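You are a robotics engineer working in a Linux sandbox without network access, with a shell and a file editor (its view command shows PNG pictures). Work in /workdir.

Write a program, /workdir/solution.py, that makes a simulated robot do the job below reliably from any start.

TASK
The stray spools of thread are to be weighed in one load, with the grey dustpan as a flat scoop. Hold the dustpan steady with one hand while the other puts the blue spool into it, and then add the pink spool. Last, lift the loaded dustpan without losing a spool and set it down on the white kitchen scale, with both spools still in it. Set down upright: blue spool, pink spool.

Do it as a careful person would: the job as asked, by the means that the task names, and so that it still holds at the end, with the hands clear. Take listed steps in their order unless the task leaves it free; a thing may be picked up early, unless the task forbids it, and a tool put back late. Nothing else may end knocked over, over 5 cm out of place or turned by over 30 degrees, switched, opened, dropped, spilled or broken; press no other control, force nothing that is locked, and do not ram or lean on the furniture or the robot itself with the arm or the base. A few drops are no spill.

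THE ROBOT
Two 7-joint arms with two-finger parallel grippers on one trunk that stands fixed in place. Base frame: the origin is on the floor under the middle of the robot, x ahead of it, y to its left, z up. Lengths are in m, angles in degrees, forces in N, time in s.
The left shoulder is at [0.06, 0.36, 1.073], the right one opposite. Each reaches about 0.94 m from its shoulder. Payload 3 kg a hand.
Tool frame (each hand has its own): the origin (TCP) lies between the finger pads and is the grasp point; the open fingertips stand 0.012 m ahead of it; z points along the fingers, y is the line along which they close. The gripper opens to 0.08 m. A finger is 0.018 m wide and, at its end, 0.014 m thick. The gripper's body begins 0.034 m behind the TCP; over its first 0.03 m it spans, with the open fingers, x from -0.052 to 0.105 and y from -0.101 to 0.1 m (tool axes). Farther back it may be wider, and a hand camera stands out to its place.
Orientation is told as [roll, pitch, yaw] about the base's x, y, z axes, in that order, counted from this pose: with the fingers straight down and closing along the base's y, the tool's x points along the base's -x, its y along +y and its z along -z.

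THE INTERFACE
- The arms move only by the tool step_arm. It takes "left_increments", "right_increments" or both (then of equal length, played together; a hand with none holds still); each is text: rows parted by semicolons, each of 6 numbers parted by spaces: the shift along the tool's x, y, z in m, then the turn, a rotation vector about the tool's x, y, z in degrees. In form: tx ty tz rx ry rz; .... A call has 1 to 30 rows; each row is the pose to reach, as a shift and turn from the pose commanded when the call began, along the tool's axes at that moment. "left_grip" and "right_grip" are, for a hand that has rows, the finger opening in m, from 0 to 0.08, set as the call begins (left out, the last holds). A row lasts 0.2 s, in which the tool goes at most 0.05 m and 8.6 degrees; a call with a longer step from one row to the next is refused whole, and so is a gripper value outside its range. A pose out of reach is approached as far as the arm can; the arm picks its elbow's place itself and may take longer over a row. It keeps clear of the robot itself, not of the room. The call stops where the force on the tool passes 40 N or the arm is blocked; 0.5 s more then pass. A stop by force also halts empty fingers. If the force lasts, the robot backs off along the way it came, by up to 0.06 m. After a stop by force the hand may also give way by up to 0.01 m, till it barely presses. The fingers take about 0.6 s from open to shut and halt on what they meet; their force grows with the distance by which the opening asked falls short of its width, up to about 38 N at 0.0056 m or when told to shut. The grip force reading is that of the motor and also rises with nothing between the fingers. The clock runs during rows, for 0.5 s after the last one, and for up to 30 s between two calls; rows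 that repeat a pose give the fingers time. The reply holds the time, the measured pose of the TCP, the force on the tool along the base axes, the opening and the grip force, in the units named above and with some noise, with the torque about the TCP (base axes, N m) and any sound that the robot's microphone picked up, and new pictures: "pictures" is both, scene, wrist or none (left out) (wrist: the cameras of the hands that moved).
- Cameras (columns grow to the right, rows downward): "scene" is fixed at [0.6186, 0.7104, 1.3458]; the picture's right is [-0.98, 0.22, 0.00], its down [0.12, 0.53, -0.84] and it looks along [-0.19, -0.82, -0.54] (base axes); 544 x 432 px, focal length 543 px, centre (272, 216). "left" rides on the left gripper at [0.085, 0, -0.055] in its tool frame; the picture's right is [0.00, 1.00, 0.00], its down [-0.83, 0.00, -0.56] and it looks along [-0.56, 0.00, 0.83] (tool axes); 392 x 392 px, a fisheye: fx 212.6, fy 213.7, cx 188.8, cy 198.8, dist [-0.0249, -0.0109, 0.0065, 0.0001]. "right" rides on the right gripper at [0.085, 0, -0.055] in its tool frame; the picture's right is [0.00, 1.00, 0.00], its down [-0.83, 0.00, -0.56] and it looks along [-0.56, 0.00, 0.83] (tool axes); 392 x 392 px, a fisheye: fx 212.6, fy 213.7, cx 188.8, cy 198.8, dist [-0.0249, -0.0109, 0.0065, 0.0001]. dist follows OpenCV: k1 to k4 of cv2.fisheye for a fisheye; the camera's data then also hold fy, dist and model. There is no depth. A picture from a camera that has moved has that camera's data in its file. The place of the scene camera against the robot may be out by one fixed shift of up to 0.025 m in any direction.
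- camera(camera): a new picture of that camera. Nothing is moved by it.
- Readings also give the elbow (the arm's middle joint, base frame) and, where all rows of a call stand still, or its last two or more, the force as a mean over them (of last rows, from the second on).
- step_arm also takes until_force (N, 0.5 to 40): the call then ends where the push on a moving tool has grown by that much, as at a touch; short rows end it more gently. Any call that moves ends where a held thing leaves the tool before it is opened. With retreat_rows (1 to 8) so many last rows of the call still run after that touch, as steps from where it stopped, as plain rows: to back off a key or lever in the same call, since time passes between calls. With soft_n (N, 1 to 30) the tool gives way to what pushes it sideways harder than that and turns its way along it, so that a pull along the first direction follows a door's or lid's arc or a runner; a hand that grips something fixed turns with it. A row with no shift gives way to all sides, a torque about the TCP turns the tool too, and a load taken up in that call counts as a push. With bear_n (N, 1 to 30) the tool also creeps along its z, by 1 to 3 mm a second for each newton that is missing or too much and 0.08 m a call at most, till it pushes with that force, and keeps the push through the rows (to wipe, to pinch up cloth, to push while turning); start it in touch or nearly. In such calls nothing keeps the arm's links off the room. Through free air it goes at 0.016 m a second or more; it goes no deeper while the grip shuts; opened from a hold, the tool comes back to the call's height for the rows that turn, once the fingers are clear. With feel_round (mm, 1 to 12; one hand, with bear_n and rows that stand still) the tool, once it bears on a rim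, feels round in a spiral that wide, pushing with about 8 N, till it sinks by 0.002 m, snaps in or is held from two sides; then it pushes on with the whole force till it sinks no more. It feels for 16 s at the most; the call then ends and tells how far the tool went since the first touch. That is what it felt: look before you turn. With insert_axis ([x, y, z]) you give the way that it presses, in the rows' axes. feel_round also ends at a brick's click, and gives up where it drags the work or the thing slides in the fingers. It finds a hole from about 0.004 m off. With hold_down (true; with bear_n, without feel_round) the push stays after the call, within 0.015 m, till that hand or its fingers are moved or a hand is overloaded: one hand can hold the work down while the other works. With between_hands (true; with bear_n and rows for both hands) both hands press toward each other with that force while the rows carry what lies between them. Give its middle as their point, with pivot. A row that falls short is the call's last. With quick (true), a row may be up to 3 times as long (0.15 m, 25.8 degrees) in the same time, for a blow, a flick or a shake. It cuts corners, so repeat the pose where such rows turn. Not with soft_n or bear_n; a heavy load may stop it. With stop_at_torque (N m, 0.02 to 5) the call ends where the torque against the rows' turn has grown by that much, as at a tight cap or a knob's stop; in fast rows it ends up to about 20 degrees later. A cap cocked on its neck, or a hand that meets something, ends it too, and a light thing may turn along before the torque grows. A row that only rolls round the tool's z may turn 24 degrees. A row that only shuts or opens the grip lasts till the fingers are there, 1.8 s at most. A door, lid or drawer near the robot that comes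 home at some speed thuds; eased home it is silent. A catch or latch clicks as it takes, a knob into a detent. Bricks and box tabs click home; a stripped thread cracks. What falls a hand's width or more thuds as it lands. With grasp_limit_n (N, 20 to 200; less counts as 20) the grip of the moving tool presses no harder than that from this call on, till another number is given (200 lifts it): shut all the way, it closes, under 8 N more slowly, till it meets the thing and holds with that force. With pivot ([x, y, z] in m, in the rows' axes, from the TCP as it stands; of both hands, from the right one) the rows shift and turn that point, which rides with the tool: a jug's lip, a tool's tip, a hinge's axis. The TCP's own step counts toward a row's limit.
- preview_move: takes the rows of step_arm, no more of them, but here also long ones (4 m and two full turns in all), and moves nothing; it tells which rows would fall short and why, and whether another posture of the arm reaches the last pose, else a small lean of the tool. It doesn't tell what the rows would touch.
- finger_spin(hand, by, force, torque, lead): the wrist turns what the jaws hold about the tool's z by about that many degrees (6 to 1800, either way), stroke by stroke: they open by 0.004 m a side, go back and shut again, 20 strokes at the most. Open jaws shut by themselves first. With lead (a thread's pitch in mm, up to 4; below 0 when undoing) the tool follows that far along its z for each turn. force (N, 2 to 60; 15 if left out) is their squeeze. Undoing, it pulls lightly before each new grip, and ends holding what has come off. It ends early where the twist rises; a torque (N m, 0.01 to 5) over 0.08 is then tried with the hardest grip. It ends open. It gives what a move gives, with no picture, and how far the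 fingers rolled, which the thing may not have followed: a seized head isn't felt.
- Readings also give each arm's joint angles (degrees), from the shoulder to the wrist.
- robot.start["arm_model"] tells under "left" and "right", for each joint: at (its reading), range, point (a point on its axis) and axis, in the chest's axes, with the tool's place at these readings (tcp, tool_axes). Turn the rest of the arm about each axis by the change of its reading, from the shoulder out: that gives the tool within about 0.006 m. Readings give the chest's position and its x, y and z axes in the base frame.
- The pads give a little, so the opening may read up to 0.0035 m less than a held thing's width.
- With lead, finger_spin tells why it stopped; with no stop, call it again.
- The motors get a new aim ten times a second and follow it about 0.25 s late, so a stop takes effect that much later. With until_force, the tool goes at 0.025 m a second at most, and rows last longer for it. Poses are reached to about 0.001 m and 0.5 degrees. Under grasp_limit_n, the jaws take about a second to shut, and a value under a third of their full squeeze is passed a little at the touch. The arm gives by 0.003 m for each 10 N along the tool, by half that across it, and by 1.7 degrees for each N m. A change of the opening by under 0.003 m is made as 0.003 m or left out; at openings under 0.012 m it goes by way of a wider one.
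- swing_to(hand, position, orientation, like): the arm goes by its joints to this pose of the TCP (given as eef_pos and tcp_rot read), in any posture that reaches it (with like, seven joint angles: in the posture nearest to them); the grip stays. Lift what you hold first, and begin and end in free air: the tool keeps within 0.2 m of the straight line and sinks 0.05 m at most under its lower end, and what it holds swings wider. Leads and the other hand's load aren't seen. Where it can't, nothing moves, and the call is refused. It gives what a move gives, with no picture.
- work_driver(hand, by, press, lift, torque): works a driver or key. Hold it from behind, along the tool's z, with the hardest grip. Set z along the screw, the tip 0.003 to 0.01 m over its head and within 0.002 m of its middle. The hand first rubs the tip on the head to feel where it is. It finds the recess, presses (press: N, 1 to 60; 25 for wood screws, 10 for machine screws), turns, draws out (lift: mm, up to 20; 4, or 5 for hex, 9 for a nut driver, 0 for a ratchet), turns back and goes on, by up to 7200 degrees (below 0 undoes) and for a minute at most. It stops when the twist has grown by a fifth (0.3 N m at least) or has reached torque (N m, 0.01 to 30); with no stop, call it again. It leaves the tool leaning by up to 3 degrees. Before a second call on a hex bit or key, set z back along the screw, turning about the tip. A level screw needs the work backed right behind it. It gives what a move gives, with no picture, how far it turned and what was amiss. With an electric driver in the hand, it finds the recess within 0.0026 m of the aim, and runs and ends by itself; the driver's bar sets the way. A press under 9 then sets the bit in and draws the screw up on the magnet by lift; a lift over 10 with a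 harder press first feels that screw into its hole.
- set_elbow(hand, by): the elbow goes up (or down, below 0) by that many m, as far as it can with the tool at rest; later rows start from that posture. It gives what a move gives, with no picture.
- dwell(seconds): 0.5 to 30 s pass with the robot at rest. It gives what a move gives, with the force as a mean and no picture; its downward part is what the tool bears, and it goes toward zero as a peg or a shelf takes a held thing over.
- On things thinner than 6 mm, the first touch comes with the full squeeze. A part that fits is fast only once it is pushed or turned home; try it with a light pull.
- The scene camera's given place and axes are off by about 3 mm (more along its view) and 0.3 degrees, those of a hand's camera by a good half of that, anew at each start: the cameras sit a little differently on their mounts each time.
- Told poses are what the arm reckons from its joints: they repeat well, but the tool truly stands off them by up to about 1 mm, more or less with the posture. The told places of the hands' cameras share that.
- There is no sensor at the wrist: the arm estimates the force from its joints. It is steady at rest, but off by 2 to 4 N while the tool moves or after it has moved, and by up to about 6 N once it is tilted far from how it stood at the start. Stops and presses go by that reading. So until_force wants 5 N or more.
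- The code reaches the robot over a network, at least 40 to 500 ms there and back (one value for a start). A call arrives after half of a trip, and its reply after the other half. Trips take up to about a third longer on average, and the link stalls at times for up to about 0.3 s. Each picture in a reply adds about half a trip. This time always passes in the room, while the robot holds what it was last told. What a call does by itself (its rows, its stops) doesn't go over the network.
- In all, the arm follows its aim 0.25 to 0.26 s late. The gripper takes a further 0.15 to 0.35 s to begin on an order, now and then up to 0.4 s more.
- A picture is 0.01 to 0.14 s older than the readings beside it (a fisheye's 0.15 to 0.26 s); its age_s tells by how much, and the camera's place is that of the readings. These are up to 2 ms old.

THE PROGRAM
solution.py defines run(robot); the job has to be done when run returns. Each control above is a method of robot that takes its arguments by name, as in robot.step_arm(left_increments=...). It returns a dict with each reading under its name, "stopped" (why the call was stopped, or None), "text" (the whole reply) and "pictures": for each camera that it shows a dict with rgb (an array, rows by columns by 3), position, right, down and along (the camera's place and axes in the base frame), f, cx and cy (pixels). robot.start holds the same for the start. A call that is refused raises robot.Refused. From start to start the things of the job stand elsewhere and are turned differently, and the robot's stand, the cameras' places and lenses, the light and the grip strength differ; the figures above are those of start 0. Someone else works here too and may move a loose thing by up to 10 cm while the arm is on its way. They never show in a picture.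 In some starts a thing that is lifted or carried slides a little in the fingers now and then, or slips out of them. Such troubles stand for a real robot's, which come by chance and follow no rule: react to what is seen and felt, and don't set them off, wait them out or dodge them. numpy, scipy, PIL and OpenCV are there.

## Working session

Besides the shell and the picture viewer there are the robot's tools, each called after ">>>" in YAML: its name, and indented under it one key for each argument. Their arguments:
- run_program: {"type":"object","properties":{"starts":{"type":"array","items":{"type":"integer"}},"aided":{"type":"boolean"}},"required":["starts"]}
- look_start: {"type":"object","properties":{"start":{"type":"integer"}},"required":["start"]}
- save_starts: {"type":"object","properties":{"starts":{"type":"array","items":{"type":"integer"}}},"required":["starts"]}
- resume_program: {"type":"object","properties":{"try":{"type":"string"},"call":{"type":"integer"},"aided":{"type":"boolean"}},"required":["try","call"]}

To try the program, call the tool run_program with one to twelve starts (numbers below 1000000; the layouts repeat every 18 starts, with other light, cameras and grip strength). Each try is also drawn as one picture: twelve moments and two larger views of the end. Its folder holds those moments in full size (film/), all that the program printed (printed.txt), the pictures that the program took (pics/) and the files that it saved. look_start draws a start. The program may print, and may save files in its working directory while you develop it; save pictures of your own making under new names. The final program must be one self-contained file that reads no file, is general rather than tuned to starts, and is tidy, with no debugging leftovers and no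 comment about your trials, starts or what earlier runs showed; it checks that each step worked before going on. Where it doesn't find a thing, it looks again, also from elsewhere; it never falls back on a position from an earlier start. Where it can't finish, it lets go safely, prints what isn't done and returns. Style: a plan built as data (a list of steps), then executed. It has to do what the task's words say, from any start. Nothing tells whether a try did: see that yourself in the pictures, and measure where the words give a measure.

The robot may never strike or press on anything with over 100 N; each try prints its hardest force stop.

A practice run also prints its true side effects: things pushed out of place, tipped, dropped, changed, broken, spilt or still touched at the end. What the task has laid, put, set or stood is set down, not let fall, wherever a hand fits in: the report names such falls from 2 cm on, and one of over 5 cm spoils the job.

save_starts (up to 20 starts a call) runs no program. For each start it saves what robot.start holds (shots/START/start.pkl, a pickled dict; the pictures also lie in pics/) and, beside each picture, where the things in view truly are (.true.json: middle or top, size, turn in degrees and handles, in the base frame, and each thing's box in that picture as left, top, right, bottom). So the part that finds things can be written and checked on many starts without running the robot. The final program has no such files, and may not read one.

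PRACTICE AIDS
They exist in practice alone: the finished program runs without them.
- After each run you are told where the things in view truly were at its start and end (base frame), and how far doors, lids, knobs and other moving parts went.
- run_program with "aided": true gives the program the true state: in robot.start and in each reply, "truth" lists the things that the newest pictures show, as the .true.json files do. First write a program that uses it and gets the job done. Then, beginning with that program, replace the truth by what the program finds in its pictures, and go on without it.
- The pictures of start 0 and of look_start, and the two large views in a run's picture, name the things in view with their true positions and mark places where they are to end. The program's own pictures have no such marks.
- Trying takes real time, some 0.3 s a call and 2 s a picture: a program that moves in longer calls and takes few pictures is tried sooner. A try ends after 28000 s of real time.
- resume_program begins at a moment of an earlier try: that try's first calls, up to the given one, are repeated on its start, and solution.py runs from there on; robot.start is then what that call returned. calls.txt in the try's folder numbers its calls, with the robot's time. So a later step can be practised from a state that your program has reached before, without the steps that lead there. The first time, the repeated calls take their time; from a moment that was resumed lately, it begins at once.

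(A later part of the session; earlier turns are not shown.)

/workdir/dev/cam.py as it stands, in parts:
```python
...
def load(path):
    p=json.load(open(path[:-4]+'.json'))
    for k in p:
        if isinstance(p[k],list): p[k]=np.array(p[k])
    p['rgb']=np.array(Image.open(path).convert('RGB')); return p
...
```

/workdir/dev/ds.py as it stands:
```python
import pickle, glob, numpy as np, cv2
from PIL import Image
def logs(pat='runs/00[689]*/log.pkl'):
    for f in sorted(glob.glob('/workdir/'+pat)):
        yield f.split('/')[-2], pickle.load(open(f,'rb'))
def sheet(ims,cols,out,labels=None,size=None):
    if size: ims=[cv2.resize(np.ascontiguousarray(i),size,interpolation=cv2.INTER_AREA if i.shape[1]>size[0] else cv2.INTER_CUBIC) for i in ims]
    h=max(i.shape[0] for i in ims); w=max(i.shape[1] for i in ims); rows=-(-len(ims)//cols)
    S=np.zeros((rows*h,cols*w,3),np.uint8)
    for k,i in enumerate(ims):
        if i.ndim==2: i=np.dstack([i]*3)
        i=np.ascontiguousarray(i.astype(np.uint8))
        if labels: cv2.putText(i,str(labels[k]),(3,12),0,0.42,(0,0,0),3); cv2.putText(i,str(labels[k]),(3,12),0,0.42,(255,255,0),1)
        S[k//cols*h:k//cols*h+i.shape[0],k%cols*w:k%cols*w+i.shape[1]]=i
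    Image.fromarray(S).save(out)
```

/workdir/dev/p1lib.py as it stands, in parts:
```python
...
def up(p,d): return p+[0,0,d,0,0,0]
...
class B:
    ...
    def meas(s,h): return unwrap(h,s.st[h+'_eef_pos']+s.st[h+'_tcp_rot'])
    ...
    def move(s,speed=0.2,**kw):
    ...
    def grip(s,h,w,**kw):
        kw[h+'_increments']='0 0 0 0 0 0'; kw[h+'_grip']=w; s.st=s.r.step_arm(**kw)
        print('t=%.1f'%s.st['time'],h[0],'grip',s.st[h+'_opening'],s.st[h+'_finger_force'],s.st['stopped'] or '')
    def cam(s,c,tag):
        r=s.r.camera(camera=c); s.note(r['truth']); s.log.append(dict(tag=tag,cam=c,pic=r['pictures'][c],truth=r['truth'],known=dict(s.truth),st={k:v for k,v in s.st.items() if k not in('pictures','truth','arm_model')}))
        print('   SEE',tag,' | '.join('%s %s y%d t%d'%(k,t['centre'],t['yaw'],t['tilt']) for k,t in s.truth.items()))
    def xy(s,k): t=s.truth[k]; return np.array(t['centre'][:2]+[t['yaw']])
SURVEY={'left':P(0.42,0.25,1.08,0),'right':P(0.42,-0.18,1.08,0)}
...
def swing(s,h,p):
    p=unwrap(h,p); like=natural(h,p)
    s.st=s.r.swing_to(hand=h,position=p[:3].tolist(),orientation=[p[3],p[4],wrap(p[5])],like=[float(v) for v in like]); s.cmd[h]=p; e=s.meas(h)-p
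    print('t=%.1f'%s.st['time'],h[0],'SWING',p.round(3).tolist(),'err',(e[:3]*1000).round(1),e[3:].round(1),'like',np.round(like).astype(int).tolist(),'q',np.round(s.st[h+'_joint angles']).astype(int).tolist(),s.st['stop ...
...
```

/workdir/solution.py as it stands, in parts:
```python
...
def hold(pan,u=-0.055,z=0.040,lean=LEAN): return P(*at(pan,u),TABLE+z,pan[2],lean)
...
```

View /workdir/tmp/a.png

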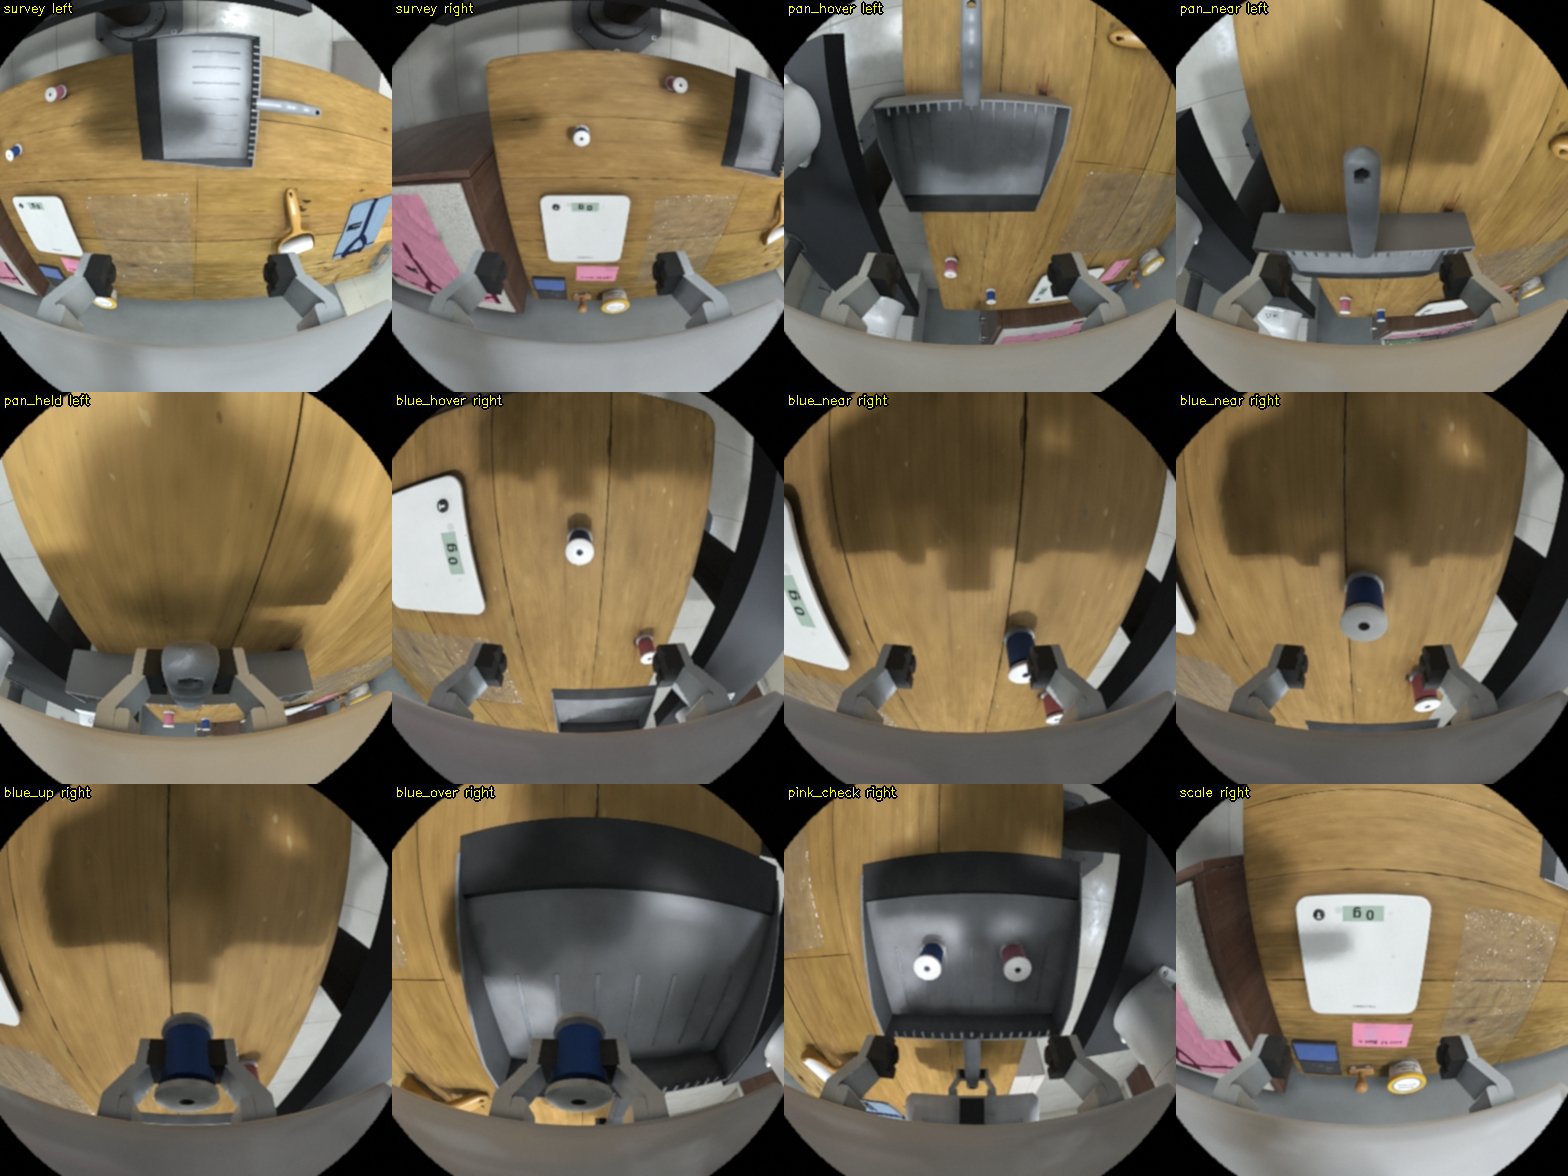

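```bash
cd /workdir/dev; python -c "
from ds import *
L=dict(logs())
ims=[];lab=[]
for n,l in L.items():
    if n in('008_start8','006_start2','008_start1'): continue
    for e in l:
        if e['tag']=='survey': ims.append(e['pic']['rgb']); lab.append(n+e['cam'])
sheet(ims,5,'../tmp/a.png',lab,size=(340,340))
"; python - <<'E'
import json,glob
for s in range(18):
    f=sorted(glob.glob('/workdir/shots/%d/pics/*.true.json'%s))
    T={}
    for g in f:
        j=json.load(open(g)); th=j['things'] if isinstance(j,dict) else j
        for t in th:
            if 'centre' in t and t['name'] in('dustpan','thread spool','kitchen scale'): T[(t['name'],tuple(t['centre']))]=t.get('yaw')
    print(s,' '.join('%s(%.2f,%.2f,%s)'%(k[0][0],k[1][0],k[1][1],round(v) if k[0][0]!='t' else '') for k,v in sorted(T.items())))
E
```

```text
0 d(0.46,0.14,-101) k(0.74,-0.22,-90) t(0.51,-0.31,) t(0.52,-0.20,)
1 d(0.38,0.32,-89) k(0.69,-0.17,-90) t(0.34,-0.01,) t(0.45,-0.18,)
2 d(0.48,0.26,-90) k(0.74,-0.22,-90) t(0.47,-0.03,) t(0.49,-0.22,)
3 d(0.48,0.26,-90) k(0.74,-0.22,-90) t(0.38,-0.09,) t(0.47,-0.25,)
4 d(0.43,0.31,-90) k(0.69,-0.17,-90) t(0.41,0.05,) t(0.46,-0.19,)
5 d(0.40,0.34,-92) k(0.69,-0.27,-90) t(0.39,0.12,) t(0.56,-0.04,)
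6 d(0.38,0.31,-90) k(0.65,-0.17,-90) t(0.27,-0.05,) t(0.41,0.03,)
7 d(0.48,0.26,-90) k(0.74,-0.22,-90) t(0.46,-0.02,) t(0.55,-0.29,)
8 d(0.39,0.12,97) k(0.65,-0.27,-90) t(0.31,-0.19,) t(0.32,-0.11,)
9 d(0.38,0.31,-90) k(0.65,-0.17,-90) t(0.36,-0.21,) t(0.41,-0.08,)
10 d(0.35,0.17,102) k(0.65,-0.22,-90) t(0.30,-0.20,) t(0.43,-0.15,)
11 d(0.39,0.23,-89) k(0.69,-0.22,-90) t(0.50,-0.12,) t(0.55,-0.01,)
12 d(0.36,0.37,-88) k(0.65,-0.17,-90) t(0.33,-0.26,) t(0.38,0.10,)
13 d(0.43,0.09,-90) k(0.69,-0.27,-90) t(0.37,-0.30,) t(0.43,-0.19,)
14 d(0.43,0.26,-90) k(0.69,-0.22,-90) t(0.39,-0.24,) t(0.55,0.01,)
15 d(0.43,0.31,-90) k(0.69,-0.17,-90) t(0.38,-0.06,) t(0.52,-0.07,)
16 d(0.48,0.26,-90) k(0.74,-0.22,-90) t(0.40,-0.24,) t(0.56,-0.24,)
17 d(0.43,0.31,-90) k(0.69,-0.17,-90) t(0.43,-0.00,) t(0.47,-0.21,)
```

View /workdir/tmp/a.png

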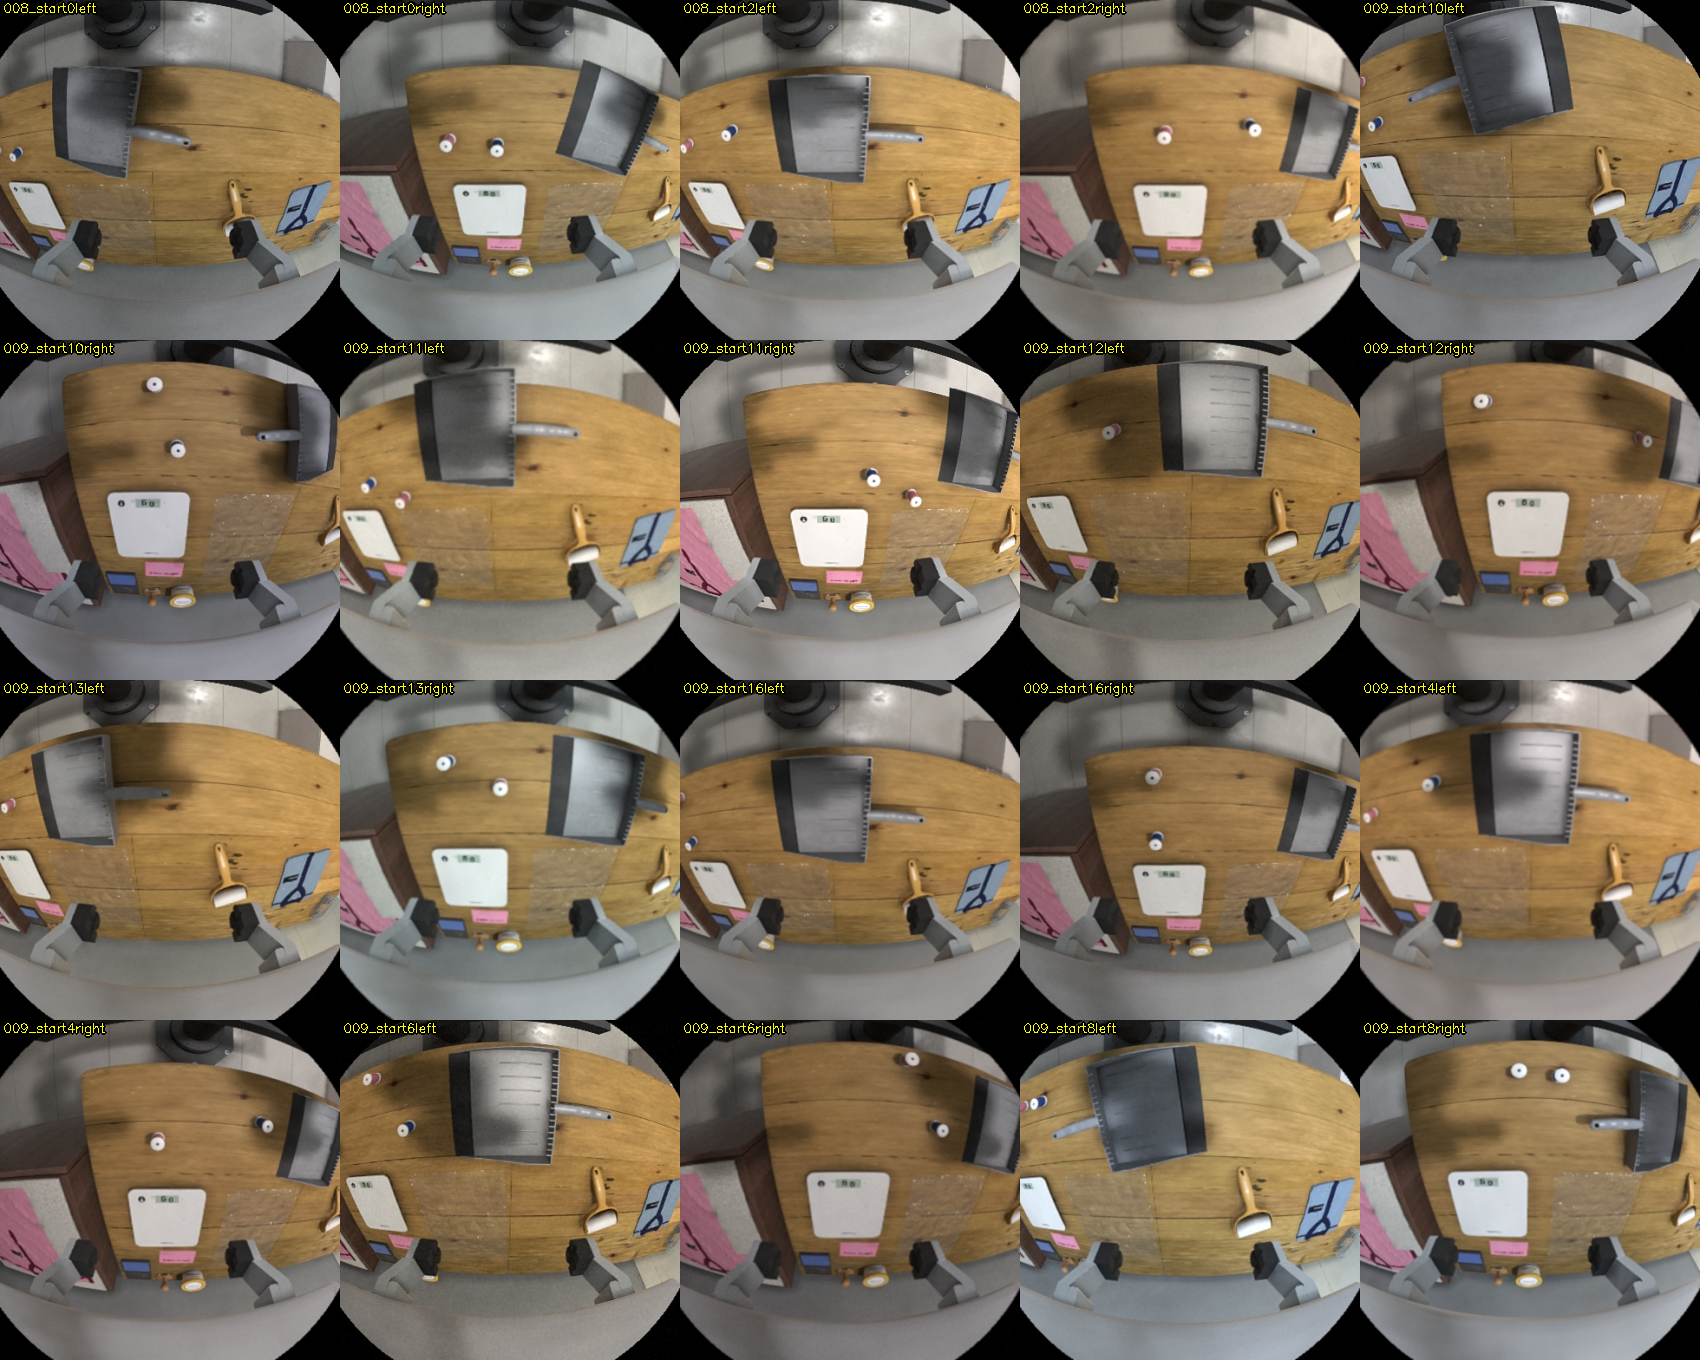

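```bash
cd /workdir/dev; python -c "
from ds import *
L=dict(logs())
ims=[];lab=[]
for n in ('008_start1','009_start4','009_start6'):
    for e in L[n]:
        if e['tag'] in('choked','lifted','mid','over') and e['cam']=='left':
            t=e['known']['pan']; ims.append(e['pic']['rgb']); lab.append('%s %s z%.3f t%d'%(n[4:],e['tag'],t['centre'][2]-e['st']['left_eef_pos'][2],t['tilt']))
            print(n,e['tag'],e['st']['left_ft_force'],e['st']['left_wrist_torque'],e['st']['left_opening'],e['st']['left_finger_force'])
sheet(ims,4,'../tmp/a.png',lab)
"
```

```text
008_start1 choked [-2.0, 1.5, 2.8] [-0.03, 0.31, -0.04] 0.022 32.2
008_start1 lifted [-0.3, 0.5, -3.3] [0.25, 0.03, -0.04] 0.022 31.8
008_start1 mid [-2.3, -0.8, -2.6] [0.22, -0.05, 0.04] 0.022 32.4
008_start1 over [-0.9, 1.0, -2.8] [-0.05, 0.23, 0.05] 0.022 31.9
009_start4 choked [-1.0, 0.4, 2.0] [0.3, -0.21, -0.03] 0.022 44.1
009_start4 lifted [-0.7, -0.6, -2.0] [0.42, -0.19, -0.05] 0.0216 43.9
009_start4 mid [-0.3, -0.5, -2.6] [0.25, 0.22, 0.05] 0.0216 43.8
009_start4 over [-0.7, 0.9, -1.6] [-0.27, 0.04, -0.03] 0.0216 43.9
009_start6 choked [2.4, 0.4, -0.1] [-0.26, 0.36, 0.11] 0.022 23.7
009_start6 lifted [0.9, 0.7, -3.9] [0.11, 0.03, -0.05] 0.022 24.4
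009_start6 mid [1.1, 0.1, -3.1] [0.1, 0.22, -0.14] 0.022 23.6
009_start6 over [0.5, -0.4, -1.7] [0.14, 0.27, -0.18] 0.022 24.4
```

View /workdir/tmp/a.png

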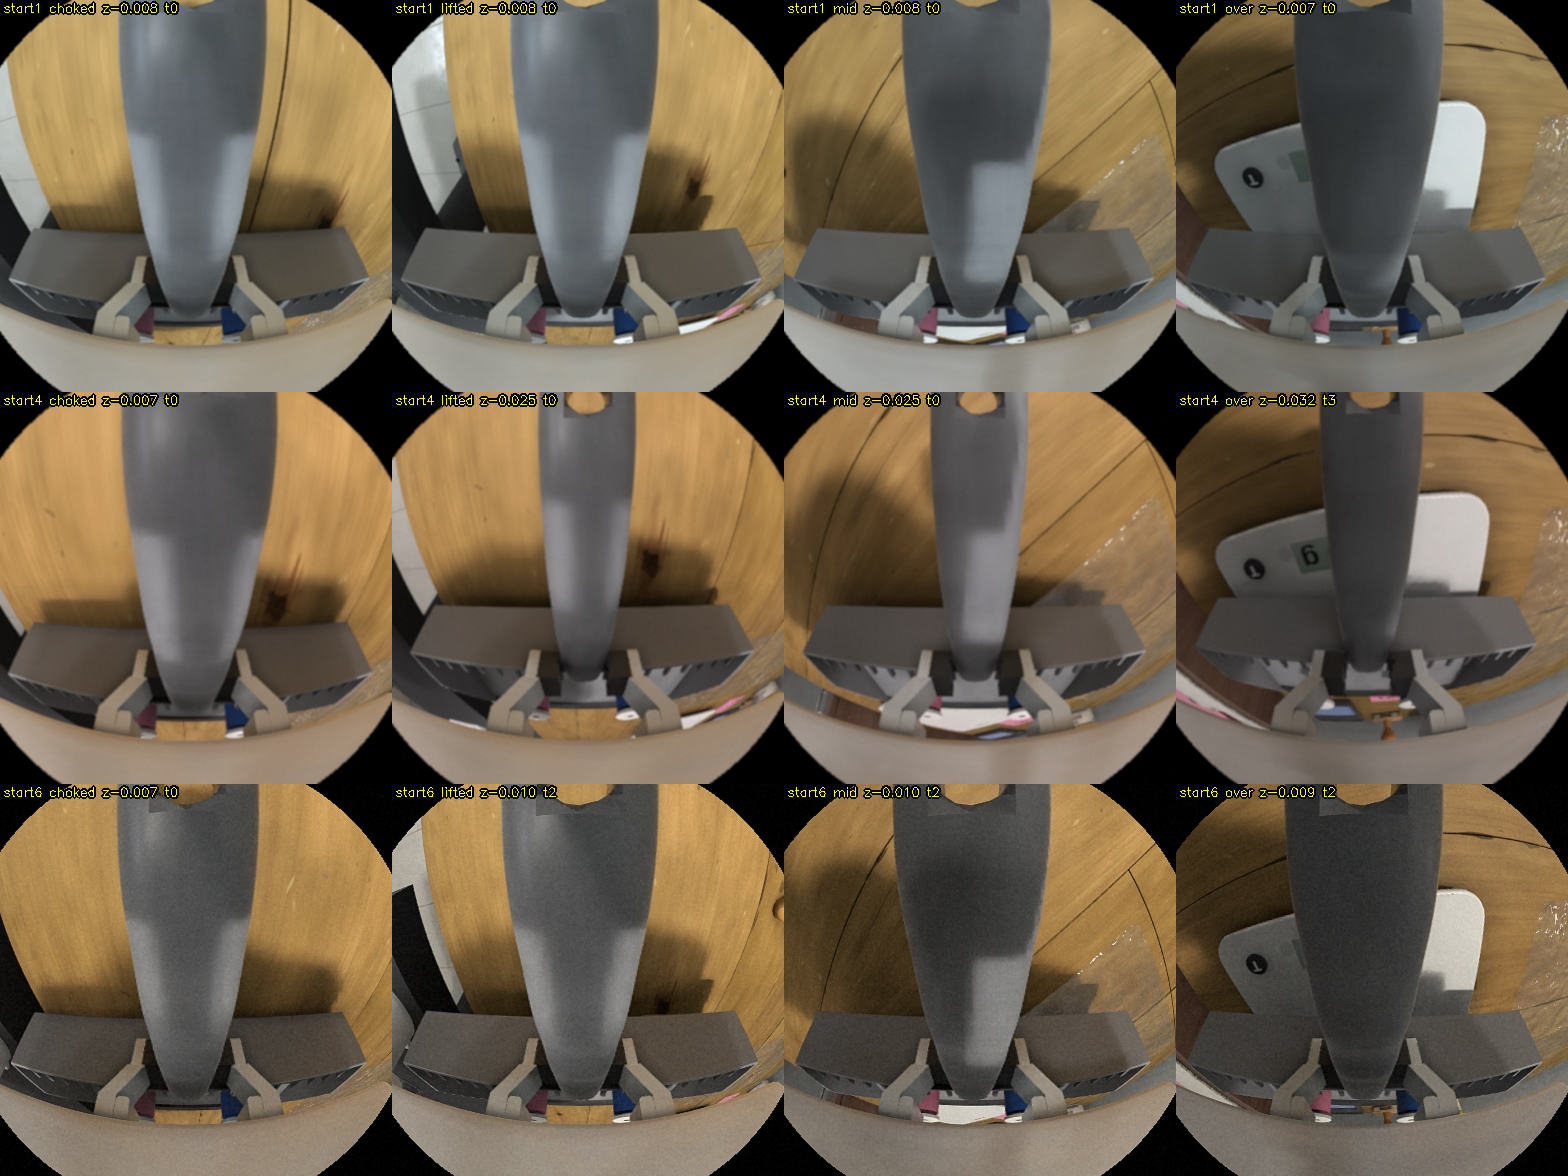

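```bash
cd /workdir; cat > dev/e5.py <<'E'
def job(b):
    b.move(**SURVEY); b.cam('left','survey')
    pan=b.xy('pan'); b.swing('left',hold(pan,-0.01,0.24)); b.cam('left','pan_hover')
    b.move(left=hold(pan,-0.07,0.11,0)); b.cam('left','pan_near')
    for lean,z in ((3,0.034),(0,0.031),(3,0.029),(0,0.026),(6,0.034)):
        pan=b.xy('pan')
        b.move(speed=0.1,left=hold(pan,-0.068,0.075,lean),left_grip=0.05)
        b.move(speed=0.02,until_force=6,left=hold(pan,-0.068,z,lean)); b.cam('left','down%d_%d'%(lean,z*1000))
        zz=b.meas('left')[2]-TABLE
        b.move(speed=0.02,until_force=8,left=hold(pan,-0.051,zz,lean)); b.grip('left',0.0); b.cam('left','held')
        t0=b.truth['pan']['centre']; m0=b.meas('left')
        b.move(speed=0.03,left=up(b.cmd['left'],0.045)); b.st=b.r.dwell(seconds=3); b.cam('left','lifted')
        t=b.truth['pan']; m=b.meas('left')
        print('RES lean',lean,'z',z,'got %.4f'%zz,'open',b.st['left_opening'],'F',b.st['left_finger_force'],'sag %.4f'%((m[2]-m0[2])-(t['centre'][2]-t0[2])),'tilt',t['tilt'],'pushed',np.round(np.subtract(t0[:2],pan[:2]),4))
        b.move(speed=0.03,until_force=8,left=up(b.cmd['left'],-0.045)); b.grip('left',0.05); b.cam('left','rel')
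        b.move(speed=0.05,left=hold(b.xy('pan'),-0.068,b.cmd['left'][2]-TABLE+0.002,lean))
def run(robot):
    b=B(robot)
    try: job(b)
    finally: pickle.dump(b.log,open('log.pkl','wb'))
    print('.\n'*40)
E
cat dev/p1lib.py dev/e5.py > solution.py
```

```text
(no output)
```

>>> run_program:
  starts: [2,6]
  aided: true

```text
start 2: the program crashed; ended at 2 s after 2 calls; force stops 0; side effects: none; picture: runs/010_start2/film.png
truly, at the start (base frame, m): dustpan middle [0.48, 0.258, 0.772], turned -90.0 degrees; thread spool middle [0.468, -0.03, 0.761], turned 57.0 degrees; dustpan top [0.48, 0.22, 0.745], turned -90.0 degrees; thread spool middle [0.49, -0.223, 0.761], turned -109.0 degrees; kitchen scale pan top [0.763, -0.22, 0.758], turned -90.0 degrees; kitchen scale tare button middle [0.663, -0.285, 0.759], slid to -0.0 (shut 0.0, open 0.002); kitchen scale middle [0.745, -0.22, 0.749], turned -90.0 degrees; lint roller middle [0.721, 0.473, 0.763], turned -69.0 degrees; lot card middle [0.935, -0.18, 0.741], turned -93.0 degrees
truly, at the end (base frame, m): dustpan middle [0.48, 0.258, 0.772], turned -90.0 degrees; thread spool middle [0.468, -0.03, 0.761], turned 57.0 degrees; dustpan top [0.48, 0.22, 0.745], turned -90.0 degrees; thread spool middle [0.49, -0.223, 0.761], turned -109.0 degrees; kitchen scale pan top [0.763, -0.22, 0.758], turned -90.0 degrees; kitchen scale tare button middle [0.663, -0.285, 0.759], slid to -0.0 (shut 0.0, open 0.002)
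truly, parts that move: kitchen scale tare button slides from 0 (shut) to 2 (open) mm: -0 at the start, -0 to -0 on the way, -0 at the end
t=2.2 l [0.42, 0.25, 1.08, 0.0, 0.0, 0.0] err [ 0.7  0.3 -0.2] [ 0.  0. -0.] Fz 2.1 op 0.0802 0.0 q [11, -31, 6, 148, 3, 63, 14] 
t=2.2 r [0.42, -0.18, 1.08, 0.0, 0.0, 0.0] err [ 0.   0.2 -0.2] [ 0.  -0.1  0. ] Fz -1.1 op 0.0802 0.1 q [16, -26, 10, 144, 5, 62, 22] 
   SEE survey pan [0.48, 0.258, 0.772] y-90 t0 | scale [0.745, -0.22, 0.749] y-90 t0 | blue [0.468, -0.03, 0.761] y57 t0 | pink [0.49, -0.223, 0.761] y-109 t0
Traceback (most recent call last):
  File "solution.py", line 90, in run
    try: job(b)
         ~~~^^^
  File "solution.py", line 74, in job
    pan=b.xy('pan'); b.swing('left',hold(pan,-0.01,0.24)); b.cam('left','pan_hover')
                                    ^^^^
NameError: name 'hold' is not defined

start 6: the program crashed; ended at 2 s after 2 calls; force stops 0; side effects: none; picture: runs/010_start6/film.png
truly, at the start (base frame, m): dustpan middle [0.38, 0.308, 0.772], turned -90.0 degrees; thread spool middle [0.414, 0.031, 0.761], turned 117.0 degrees; dustpan top [0.38, 0.27, 0.745], turned -90.0 degrees; thread spool middle [0.273, -0.053, 0.761], turned 1.0 degrees; kitchen scale pan top [0.663, -0.17, 0.758], turned -90.0 degrees; kitchen scale middle [0.645, -0.17, 0.749], turned -90.0 degrees; kitchen scale tare button middle [0.563, -0.235, 0.759], slid to -0.0 (shut 0.0, open 0.002); lint roller middle [0.621, 0.523, 0.763], turned -69.0 degrees; lot card middle [0.835, -0.13, 0.741], turned -93.0 degrees; sticky roll middle [0.701, 0.553, 0.763], turned to -0.0 degrees (shut 0.0, open 360.0); flat poly bag middle [0.722, 0.131, 0.742], its own corners [[0.536, 0.254, 0.744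], [0.545, -0.005, 0.747], [0.918, 0.007, 0.74], [0.909, 0.267, 0.741]], 100% lying open; lid middle [0.965, -0.06, 0.796], turned -90.0 degrees; ink pad middle [0.925, -0.285, 0.748], turned -90.0 degrees; rubber stamp middle [0.965, -0.175, 0.779], turned -82.0 degrees; button tub middle [0.965, -0.06, 0.769], turned -90.0 degrees
truly, at the end (base frame, m): dustpan middle [0.38, 0.308, 0.772], turned -90.0 degrees; thread spool middle [0.414, 0.031, 0.761], turned 117.0 degrees; dustpan top [0.38, 0.27, 0.745], turned -90.0 degrees; thread spool middle [0.273, -0.053, 0.761], turned 1.0 degrees; kitchen scale pan top [0.663, -0.17, 0.758], turned -90.0 degrees; kitchen scale tare button middle [0.563, -0.235, 0.759], slid to -0.0 (shut 0.0, open 0.002); kitchen scale middle [0.645, -0.17, 0.749], turned -90.0 degrees
truly, parts that move: kitchen scale tare button slides from 0 (shut) to 2 (open) mm: -0 at the start, -0 to -0 on the way, -0 at the end; sticky roll turns from 0 (shut) to 360 (open) degrees: -0 at the start, -0 to -0 on the way, -0 at the end
t=2.2 l [0.42, 0.25, 1.08, 0.0, 0.0, 0.0] err [ 0.  -0.3 -0.4] [ 0.  -0.1 -0. ] Fz 0.0 op 0.08 0.0 q [10, -31, 6, 148, 4, 63, 14] 
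t=2.2 r [0.42, -0.18, 1.08, 0.0, 0.0, 0.0] err [ 0.3  0.2 -0.2] [ 0.  -0.2  0. ] Fz -2.4 op 0.08 0.1 q [19, -26, 7, 144, 4, 62, 24] 
   SEE survey pan [0.38, 0.308, 0.772] y-90 t0 | scale [0.645, -0.17, 0.749] y-90 t0 | blue [0.414, 0.031, 0.761] y117 t0 | pink [0.273, -0.053, 0.761] y1 t0
Traceback (most recent call last):
  File "solution.py", line 90, in run
    try: job(b)
         ~~~^^^
  File "solution.py", line 74, in job
    pan=b.xy('pan'); b.swing('left',hold(pan,-0.01,0.24)); b.cam('left','pan_hover')
                                    ^^^^
NameError: name 'hold' is not defined
```

```bash
cd /workdir; (cat dev/p1lib.py; sed -n '1,/^def hold/p' dev/p2.py) > dev/lib2.py; cat dev/lib2.py dev/e5.py > solution.py; python -c "import ast;ast.parse(open('solution.py').read())"; grep -c . solution.py
```

```text
168
```

>>> run_program:
  starts: [2,6]
  aided: true

```text
start 2: the program ran to its end; ended at 113 s after 71 calls; force stops 0; side effects: none; picture: runs/011_start2/film.png
truly, at the start (base frame, m): dustpan middle [0.48, 0.258, 0.772], turned -90.0 degrees; thread spool middle [0.468, -0.03, 0.761], turned 57.0 degrees; dustpan top [0.48, 0.22, 0.745], turned -90.0 degrees; thread spool middle [0.49, -0.223, 0.761], turned -109.0 degrees; kitchen scale pan top [0.763, -0.22, 0.758], turned -90.0 degrees; kitchen scale tare button middle [0.663, -0.285, 0.759], slid to -0.0 (shut 0.0, open 0.002); kitchen scale middle [0.745, -0.22, 0.749], turned -90.0 degrees; lint roller middle [0.721, 0.473, 0.763], turned -69.0 degrees; lot card middle [0.935, -0.18, 0.741], turned -93.0 degrees
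truly, at the end (base frame, m): dustpan middle [0.48, 0.238, 0.772], turned -90.0 degrees; thread spool middle [0.468, -0.03, 0.761], turned 57.0 degrees; dustpan top [0.48, 0.2, 0.745], turned -90.0 degrees; thread spool middle [0.49, -0.223, 0.761], turned -109.0 degrees; kitchen scale pan top [0.763, -0.22, 0.758], turned -90.0 degrees; lint roller middle [0.721, 0.473, 0.763], turned -69.0 degrees; sticky roll middle [0.801, 0.503, 0.763], turned to -0.0 degrees (shut 0.0, open 360.0); flat poly bag middle [0.822, 0.081, 0.742], its own corners [[0.636, 0.204, 0.744], [0.645, -0.055, 0.747], [1.018, -0.043, 0.74], [1.009, 0.217, 0.741]], 100% lying open; kitchen scale tare button middle [0.663, -0.285, 0.759], slid to -0.0 (shut 0.0, open 0.002)
truly, parts that move: kitchen scale tare button slides from 0 (shut) to 2 (open) mm: -0 at the start, -0 to -0 on the way, -0 at the end; sticky roll turns from 0 (shut) to 360 (open) degrees: -0 at the start, -0 to -0 on the way, -0 at the end
-90.0] err [ 0.1 -0.2  0.1] [0.  0.2 0. ] Fz -2.0 op 0.022 22.5 q [20, 13, -10, 151, 7, 16, -87] 
   SEE lifted pan [0.48, 0.242, 0.812] y-90 t6 | scale [0.745, -0.22, 0.749] y-90 t0 | blue [0.468, -0.03, 0.761] y57 t0 | pink [0.49, -0.223, 0.761] y-109 t0
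RES lean 0 z 0.026 got 0.0262 open 0.022 F 22.9 sag 0.0055 tilt 6 pushed [ 0.    -0.005]
t=89.3 l [0.48, 0.298, 0.766, 0.0, 0.06, -90.0] err [0.2 0.2 0.1] [-0.1 -0.3 -0. ] Fz 0.6 op 0.0217 22.7 q [16, 21, -5, 149, 12, 10, -90] 
t=90.7 l grip 0.0498 0.0 
   SEE rel pan [0.48, 0.242, 0.772] y-90 t0 | scale [0.745, -0.22, 0.749] y-90 t0 | blue [0.468, -0.03, 0.761] y57 t0 | pink [0.49, -0.223, 0.761] y-109 t0
t=92.0 l [0.48, 0.31, 0.768, 0.0, 0.0, -90.0] err [-0.3 -0.7  0.5] [-0.1 -0.2  0. ] Fz 0.7 op 0.0498 0.1 q [15, 21, -5, 149, 12, 10, -92] 
t=93.6 l [0.48, 0.31, 0.815, 0.0, -6.0, -90.0] err [ 0.1 -0.3  0. ] [ 0.  -0.1  0. ] Fz 0.7 op 0.0498 0.1 q [5, 12, 2, 151, 19, 17, -101] 
t=97.1 l [0.48, 0.31, 0.774, 0.0, -6.0, -90.0] err [ 0.6 -0.1  0.2] [ 0.  -0.1  0. ] Fz 1.6 op 0.0498 0.0 q [3, 20, 5, 149, 23, 11, -104] 
   SEE down6_34 pan [0.48, 0.242, 0.772] y-90 t0 | scale [0.745, -0.22, 0.749] y-90 t0 | blue [0.468, -0.03, 0.761] y57 t0 | pink [0.49, -0.223, 0.761] y-109 t0
t=99.2 l [0.48, 0.293, 0.774, 0.0, -6.0, -90.0] err [ 0.3  0.1 -0.2] [ 0.  -0.1  0. ] Fz 0.7 op 0.0498 0.1 q [5, 20, 6, 149, 22, 11, -102] 
t=100.9 l grip 0.022 22.6 
   SEE held pan [0.48, 0.238, 0.772] y-90 t0 | scale [0.745, -0.22, 0.749] y-90 t0 | blue [0.468, -0.03, 0.761] y57 t0 | pink [0.49, -0.223, 0.761] y-109 t0
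t=104.0 l [0.48, 0.293, 0.819, 0.0, -6.0, -90.0] err [ 0.5 -0.4 -0.2] [ 0.   0.3 -0. ] Fz -3.1 op 0.022 23.0 q [7, 11, 2, 151, 17, 18, -97] 
   SEE lifted pan [0.48, 0.238, 0.817] y-90 t0 | scale [0.745, -0.22, 0.749] y-90 t0 | blue [0.468, -0.03, 0.761] y57 t0 | pink [0.49, -0.223, 0.761] y-109 t0
RES lean 6 z 0.034 got 0.0342 open 0.022 F 22.4 sag 0.0000 tilt 0 pushed [ 0.    -0.004]
t=110.8 l [0.48, 0.293, 0.774, 0.0, -5.91, -90.0] err [-0.   0.3 -0. ] [ 0.  0. -0.] Fz -0.7 op 0.022 23.5 q [7, 20, 4, 149, 24, 11, -103] 
t=112.0 l grip 0.0502 0.1 
   SEE rel pan [0.48, 0.238, 0.772] y-90 t0 | scale [0.745, -0.22, 0.749] y-90 t0 | blue [0.468, -0.03, 0.761] y57 t0 | pink [0.49, -0.223, 0.761] y-109 t0
t=113.3 l [0.48, 0.306, 0.776, 0.0, -6.0, -90.0] err [-0.2 -0.3  0.5] [0.  0.1 0. ] Fz 1.7 op 0.0502 0.1 q [5, 19, 4, 149, 24, 12, -104] 
.
.
.
.
.
.
.
.
.
.
.
.
.
.
.
.
.
.
.
.
.
.
.
.
.
.
.
.
.
.
.
.
.
.
.
.
.
.
.
.

start 6: the program ran to its end; ended at 118 s after 71 calls; force stops 0; side effects: none; picture: runs/011_start6/film.png
truly, at the start (base frame, m): dustpan middle [0.38, 0.308, 0.772], turned -90.0 degrees; thread spool middle [0.414, 0.031, 0.761], turned 117.0 degrees; dustpan top [0.38, 0.27, 0.745], turned -90.0 degrees; thread spool middle [0.273, -0.053, 0.761], turned 1.0 degrees; kitchen scale pan top [0.663, -0.17, 0.758], turned -90.0 degrees; kitchen scale middle [0.645, -0.17, 0.749], turned -90.0 degrees; kitchen scale tare button middle [0.563, -0.235, 0.759], slid to -0.0 (shut 0.0, open 0.002); lint roller middle [0.621, 0.523, 0.763], turned -69.0 degrees; lot card middle [0.835, -0.13, 0.741], turned -93.0 degrees; sticky roll middle [0.701, 0.553, 0.763], turned to -0.0 degrees (shut 0.0, open 360.0); flat poly bag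 middle [0.722, 0.131, 0.742], its own corners [[0.536, 0.254, 0.744], [0.545, -0.005, 0.747], [0.918, 0.007, 0.74], [0.909, 0.267, 0.741]], 100% lying open; lid middle [0.965, -0.06, 0.796], turned -90.0 degrees; ink pad middle [0.925, -0.285, 0.748], turned -90.0 degrees; rubber stamp middle [0.965, -0.175, 0.779], turned -82.0 degrees; button tub middle [0.965, -0.06, 0.769], turned -90.0 degrees
truly, at the end (base frame, m): dustpan middle [0.379, 0.286, 0.772], turned -90.0 degrees; thread spool middle [0.414, 0.031, 0.761], turned 117.0 degrees; dustpan top [0.379, 0.248, 0.745], turned -90.0 degrees; thread spool middle [0.273, -0.053, 0.761], turned 1.0 degrees; kitchen scale pan top [0.663, -0.17, 0.758], turned -90.0 degrees; lint roller middle [0.621, 0.523, 0.763], turned -69.0 degrees; kitchen scale tare button middle [0.563, -0.235, 0.759], slid to -0.0 (shut 0.0, open 0.002); sticky roll middle [0.701, 0.553, 0.763], turned to -0.0 degrees (shut 0.0, open 360.0); kitchen scale middle [0.645, -0.17, 0.749], turned -90.0 degrees; flat poly bag middle [0.722, 0.131, 0.742], its own corners [[0.536, 0.254, 0.744], [0.545, -0.005, 0.747], [0.918, 0.007, 0.74], [0.909, 0.267, 0.741]], 100% lying open; dark green shirt middle [0.409, 0.146, 0.422], its own corners [[0.514, 0.193, 0.421], [0.524, 0.141, 0.421], [0.488, 0.235, 0.422], [0.516, 0.092, 0.423]], 30% lying open
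truly, parts that move: kitchen scale tare button slides from 0 (shut) to 2 (open) mm: -0 at the start, -0 to -0 on the way, -0 at the end; sticky roll turns from 0 (shut) to 360 (open) degrees: -0 at the start, -0 to -0 on the way, -0 at the end
 err [ 0.8 -0.1 -0.5] [0.  0.2 0.1] Fz -4.3 op 0.022 23.9 q [37, 3, -32, 169, 8, 9, -93] 
   SEE lifted pan [0.381, 0.291, 0.813] y-90 t5 | scale [0.645, -0.17, 0.749] y-90 t0 | blue [0.414, 0.031, 0.761] y117 t0 | pink [0.273, -0.053, 0.761] y1 t0
RES lean 0 z 0.026 got 0.0265 open 0.022 F 24.2 sag 0.0038 tilt 5 pushed [ 0.    -0.004]
t=93.1 l [0.38, 0.347, 0.766, 0.0, 0.06, -89.97] err [-0.5 -0.5  0.2] [-0.2 -0.4 -0. ] Fz -1.2 op 0.0217 24.0 q [18, 15, -4, 164, 47, 2, -123] 
t=94.3 l grip 0.0498 0.0 
   SEE rel pan [0.379, 0.291, 0.772] y-90 t0 | scale [0.645, -0.17, 0.749] y-90 t0 | blue [0.414, 0.031, 0.761] y117 t0 | pink [0.273, -0.053, 0.761] y1 t0
t=95.7 l [0.379, 0.359, 0.768, 0.0, 0.0, -90.0] err [-0.1  0.1  0. ] [-0.2 -0.3  0. ] Fz 0.6 op 0.0498 0.1 q [17, 15, -5, 164, 46, 2, -124] 
t=97.3 l [0.379, 0.359, 0.815, 0.0, -6.0, -90.0] err [-0.2 -0.1  0. ] [0.1 0.3 0. ] Fz -1.0 op 0.0498 0.1 q [20, 1, -15, 168, 31, 12, -116] 
t=100.9 l [0.379, 0.359, 0.774, 0.0, -6.0, -90.0] err [ 0.4 -0.4  0.6] [0.2 0.3 0. ] Fz 1.6 op 0.0498 0.1 q [14, 13, -3, 162, 60, 7, -139] 
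   SEE down6_34 pan [0.379, 0.291, 0.772] y-90 t0 | scale [0.645, -0.17, 0.749] y-90 t0 | blue [0.414, 0.031, 0.761] y117 t0 | pink [0.273, -0.053, 0.761] y1 t0
t=103.1 l [0.379, 0.342, 0.775, 0.0, -6.0, -90.0] err [-0.3  0.1 -0.2] [0.1 0.3 0. ] Fz 0.6 op 0.0498 0.1 q [15, 13, -2, 162, 61, 7, -137] 
t=104.8 l grip 0.022 24.1 
   SEE held pan [0.379, 0.286, 0.772] y-90 t0 | scale [0.645, -0.17, 0.749] y-90 t0 | blue [0.414, 0.031, 0.761] y117 t0 | pink [0.273, -0.053, 0.761] y1 t0
t=108.0 l [0.379, 0.342, 0.82, 0.0, -6.0, -90.0] err [-0.5 -0.1 -0.9] [0.  0.1 0. ] Fz -2.0 op 0.022 24.1 q [19, 0, -12, 169, 30, 12, -112] 
   SEE lifted pan [0.379, 0.286, 0.816] y-90 t0 | scale [0.645, -0.17, 0.749] y-90 t0 | blue [0.414, 0.031, 0.761] y117 t0 | pink [0.273, -0.053, 0.761] y1 t0
RES lean 6 z 0.034 got 0.0346 open 0.022 F 24.0 sag 0.0003 tilt 0 pushed [ 0.    -0.005]
t=114.7 l [0.379, 0.342, 0.774, 0.0, -5.97, -90.0] err [-0.  -0.6  0.7] [ 0. -0. -0.] Fz -2.0 op 0.022 23.5 q [18, 13, -5, 162, 62, 8, -138] 
t=116.1 l grip 0.05 0.1 
   SEE rel pan [0.379, 0.286, 0.772] y-90 t0 | scale [0.645, -0.17, 0.749] y-90 t0 | blue [0.414, 0.031, 0.761] y117 t0 | pink [0.273, -0.053, 0.761] y1 t0
t=117.5 l [0.379, 0.354, 0.776, 0.0, -6.0, -90.0] err [-0.1 -0.3 -0. ] [0. 0. 0.] Fz -0.3 op 0.05 0.1 q [17, 12, -6, 162, 61, 8, -139] 
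.
.
.
.
.
.
.
.
.
.
.
.
.
.
.
.
.
.
.
.
.
.
.
.
.
.
.
.
.
.
.
.
.
.
.
.
.
.
.
.
```

```bash
cd /workdir; grep -h -E 'RES|TEXT' runs/011_start*/printed.txt | cut -c1-250; grep -h '^t=' runs/011_start2/printed.txt | cut -c1-150 | sed -n '4,26p'
```

```text
RES lean 3 z 0.034 got 0.0341 open 0.022 F 23.2 sag 0.0003 tilt 0 pushed [ 0.    -0.003]
RES lean 0 z 0.031 got 0.0311 open 0.022 F 22.9 sag 0.0006 tilt 0 pushed [ 0.001 -0.003]
RES lean 3 z 0.029 got 0.0292 open 0.022 F 23.3 sag -0.0005 tilt 0 pushed [ 0.    -0.003]
RES lean 0 z 0.026 got 0.0262 open 0.022 F 22.9 sag 0.0055 tilt 6 pushed [ 0.    -0.005]
RES lean 6 z 0.034 got 0.0342 open 0.022 F 22.4 sag 0.0000 tilt 0 pushed [ 0.    -0.004]
RES lean 3 z 0.034 got 0.0340 open 0.022 F 23.9 sag 0.0006 tilt 0 pushed [ 0.    -0.004]
RES lean 0 z 0.031 got 0.0312 open 0.022 F 24.1 sag 0.0001 tilt 0 pushed [ 0.    -0.005]
RES lean 3 z 0.029 got 0.0296 open 0.022 F 24.5 sag 0.0008 tilt 0 pushed [ 0.    -0.004]
RES lean 0 z 0.026 got 0.0265 open 0.022 F 24.2 sag 0.0038 tilt 5 pushed [ 0.    -0.004]
RES lean 6 z 0.034 got 0.0346 open 0.022 F 24.0 sag 0.0003 tilt 0 pushed [ 0.    -0.005]
t=7.2 l [0.48, 0.328, 0.85, 0.0, 0.0, -90.0] err [-0.4  0.   0.1] [-0.2  0.  -0.1] Fz 2.4 op 0.0802 0.0 q [13, 5, -8, 152, 2, 23, -87] 
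t=8.7 l [0.48, 0.326, 0.815, 0.0, -3.0, -90.0] err [0.  0.1 0.1] [ 0.  -0.1 -0.2] Fz 3.4 op 0.0502 0.1 q [10, 12, -4, 152, 13, 17, -97] 
t=12.3 l [0.48, 0.326, 0.774, 0.0, -3.0, -90.0] err [0.8 0.1 0.1] [ 0.  -0.1 -0.1] Fz 1.5 op 0.0502 0.1 q [7, 20, 0, 150, 17, 11, -100] 
t=14.4 l [0.48, 0.309, 0.774, 0.0, -3.0, -90.0] err [0.1 0.3 0.3] [ 0.   0.  -0.2] Fz 0.4 op 0.0502 0.1 q [9, 20, 0, 150, 17, 11, -98] 
t=15.8 l grip 0.022 22.4 
t=18.9 l [0.48, 0.309, 0.819, 0.0, -3.0, -90.0] err [-0.3 -0.1 -0.5] [0.1 0.  0.1] Fz -3.8 op 0.022 22.5 q [11, 11, -3, 152, 12, 17, -94] 
t=25.5 l [0.48, 0.309, 0.774, 0.03, -3.0, -89.97] err [ 0.3 -0.4  0.2] [ 0.1 -0.1  0.1] Fz 1.5 op 0.022 22.9 q [8, 20, 0, 150, 16, 11, -97] 
t=26.7 l grip 0.0502 0.0 
t=28.0 l [0.48, 0.322, 0.776, 0.0, -3.0, -90.0] err [ 0.1 -0.5  0. ] [ 0.1 -0.1  0.1] Fz 0.6 op 0.0502 0.0 q [7, 19, 0, 150, 16, 11, -99] 
t=29.4 l [0.48, 0.322, 0.815, 0.0, 0.0, -90.0] err [0.2 0.  0.3] [0.  0.  0.1] Fz 2.1 op 0.0502 0.1 q [15, 12, -8, 152, 6, 17, -89] 
t=33.2 l [0.48, 0.322, 0.771, 0.0, 0.0, -90.0] err [0.4 0.2 0.1] [0.  0.  0.1] Fz 3.3 op 0.0502 0.0 q [12, 20, -5, 150, 9, 10, -92] 
t=35.2 l [0.48, 0.305, 0.771, 0.0, 0.0, -90.0] err [0.4 0.3 0.1] [0.  0.  0.1] Fz -1.1 op 0.0502 0.1 q [16, 20, -6, 149, 12, 11, -91] 
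t=36.9 l grip 0.022 22.5 
t=40.0 l [0.48, 0.305, 0.816, 0.0, 0.0, -90.0] err [-0.2  0.2 -0.3] [0.1 0.  0.1] Fz -1.5 op 0.022 22.9 q [19, 12, -10, 151, 7, 17, -87] 
t=46.7 l [0.48, 0.305, 0.771, 0.03, 0.0, -89.97] err [0.4 0.7 0.2] [-0.  -0.1  0.1] Fz 1.4 op 0.022 23.8 q [15, 20, -6, 150, 11, 10, -91] 
t=47.9 l grip 0.0502 0.0 
t=49.2 l [0.48, 0.318, 0.773, 0.0, 0.0, -90.0] err [0.7 0.  0.3] [ 0.1 -0.1  0.1] Fz 0.9 op 0.0502 0.0 q [14, 20, -6, 150, 11, 11, -92] 
t=50.5 l [0.48, 0.318, 0.815, 0.0, -3.0, -90.0] err [ 0.3  0.  -0.1] [0.1 0.2 0.1] Fz 1.1 op 0.0502 0.0 q [11, 12, -4, 152, 12, 17, -95] 
t=54.5 l [0.48, 0.318, 0.769, 0.0, -3.0, -90.0] err [ 0.2 -0.4  0.2] [0.  0.2 0.1] Fz 0.7 op 0.0502 0.0 q [8, 20, 0, 150, 16, 10, -98] 
t=56.6 l [0.48, 0.301, 0.769, 0.0, -3.0, -90.0] err [-0.1  0.   0. ] [0.  0.2 0.1] Fz 2.5 op 0.0502 0.1 q [10, 21, 0, 149, 16, 10, -96] 
t=58.5 l grip 0.022 22.9 
t=61.6 l [0.48, 0.301, 0.814, 0.0, -3.0, -90.0] err [-0.4  0.6 -0.5] [ 0.  -0.1 -0. ] Fz -1.9 op 0.022 22.7 q [11, 12, -2, 151, 12, 17, -93] 
t=68.3 l [0.48, 0.301, 0.769, 0.0, -3.03, -90.0] err [0.2 0.4 0.1] [ 0.  -0.1  0. ] Fz -1.1 op 0.022 22.8 q [12, 21, -1, 149, 20, 10, -99] 
```

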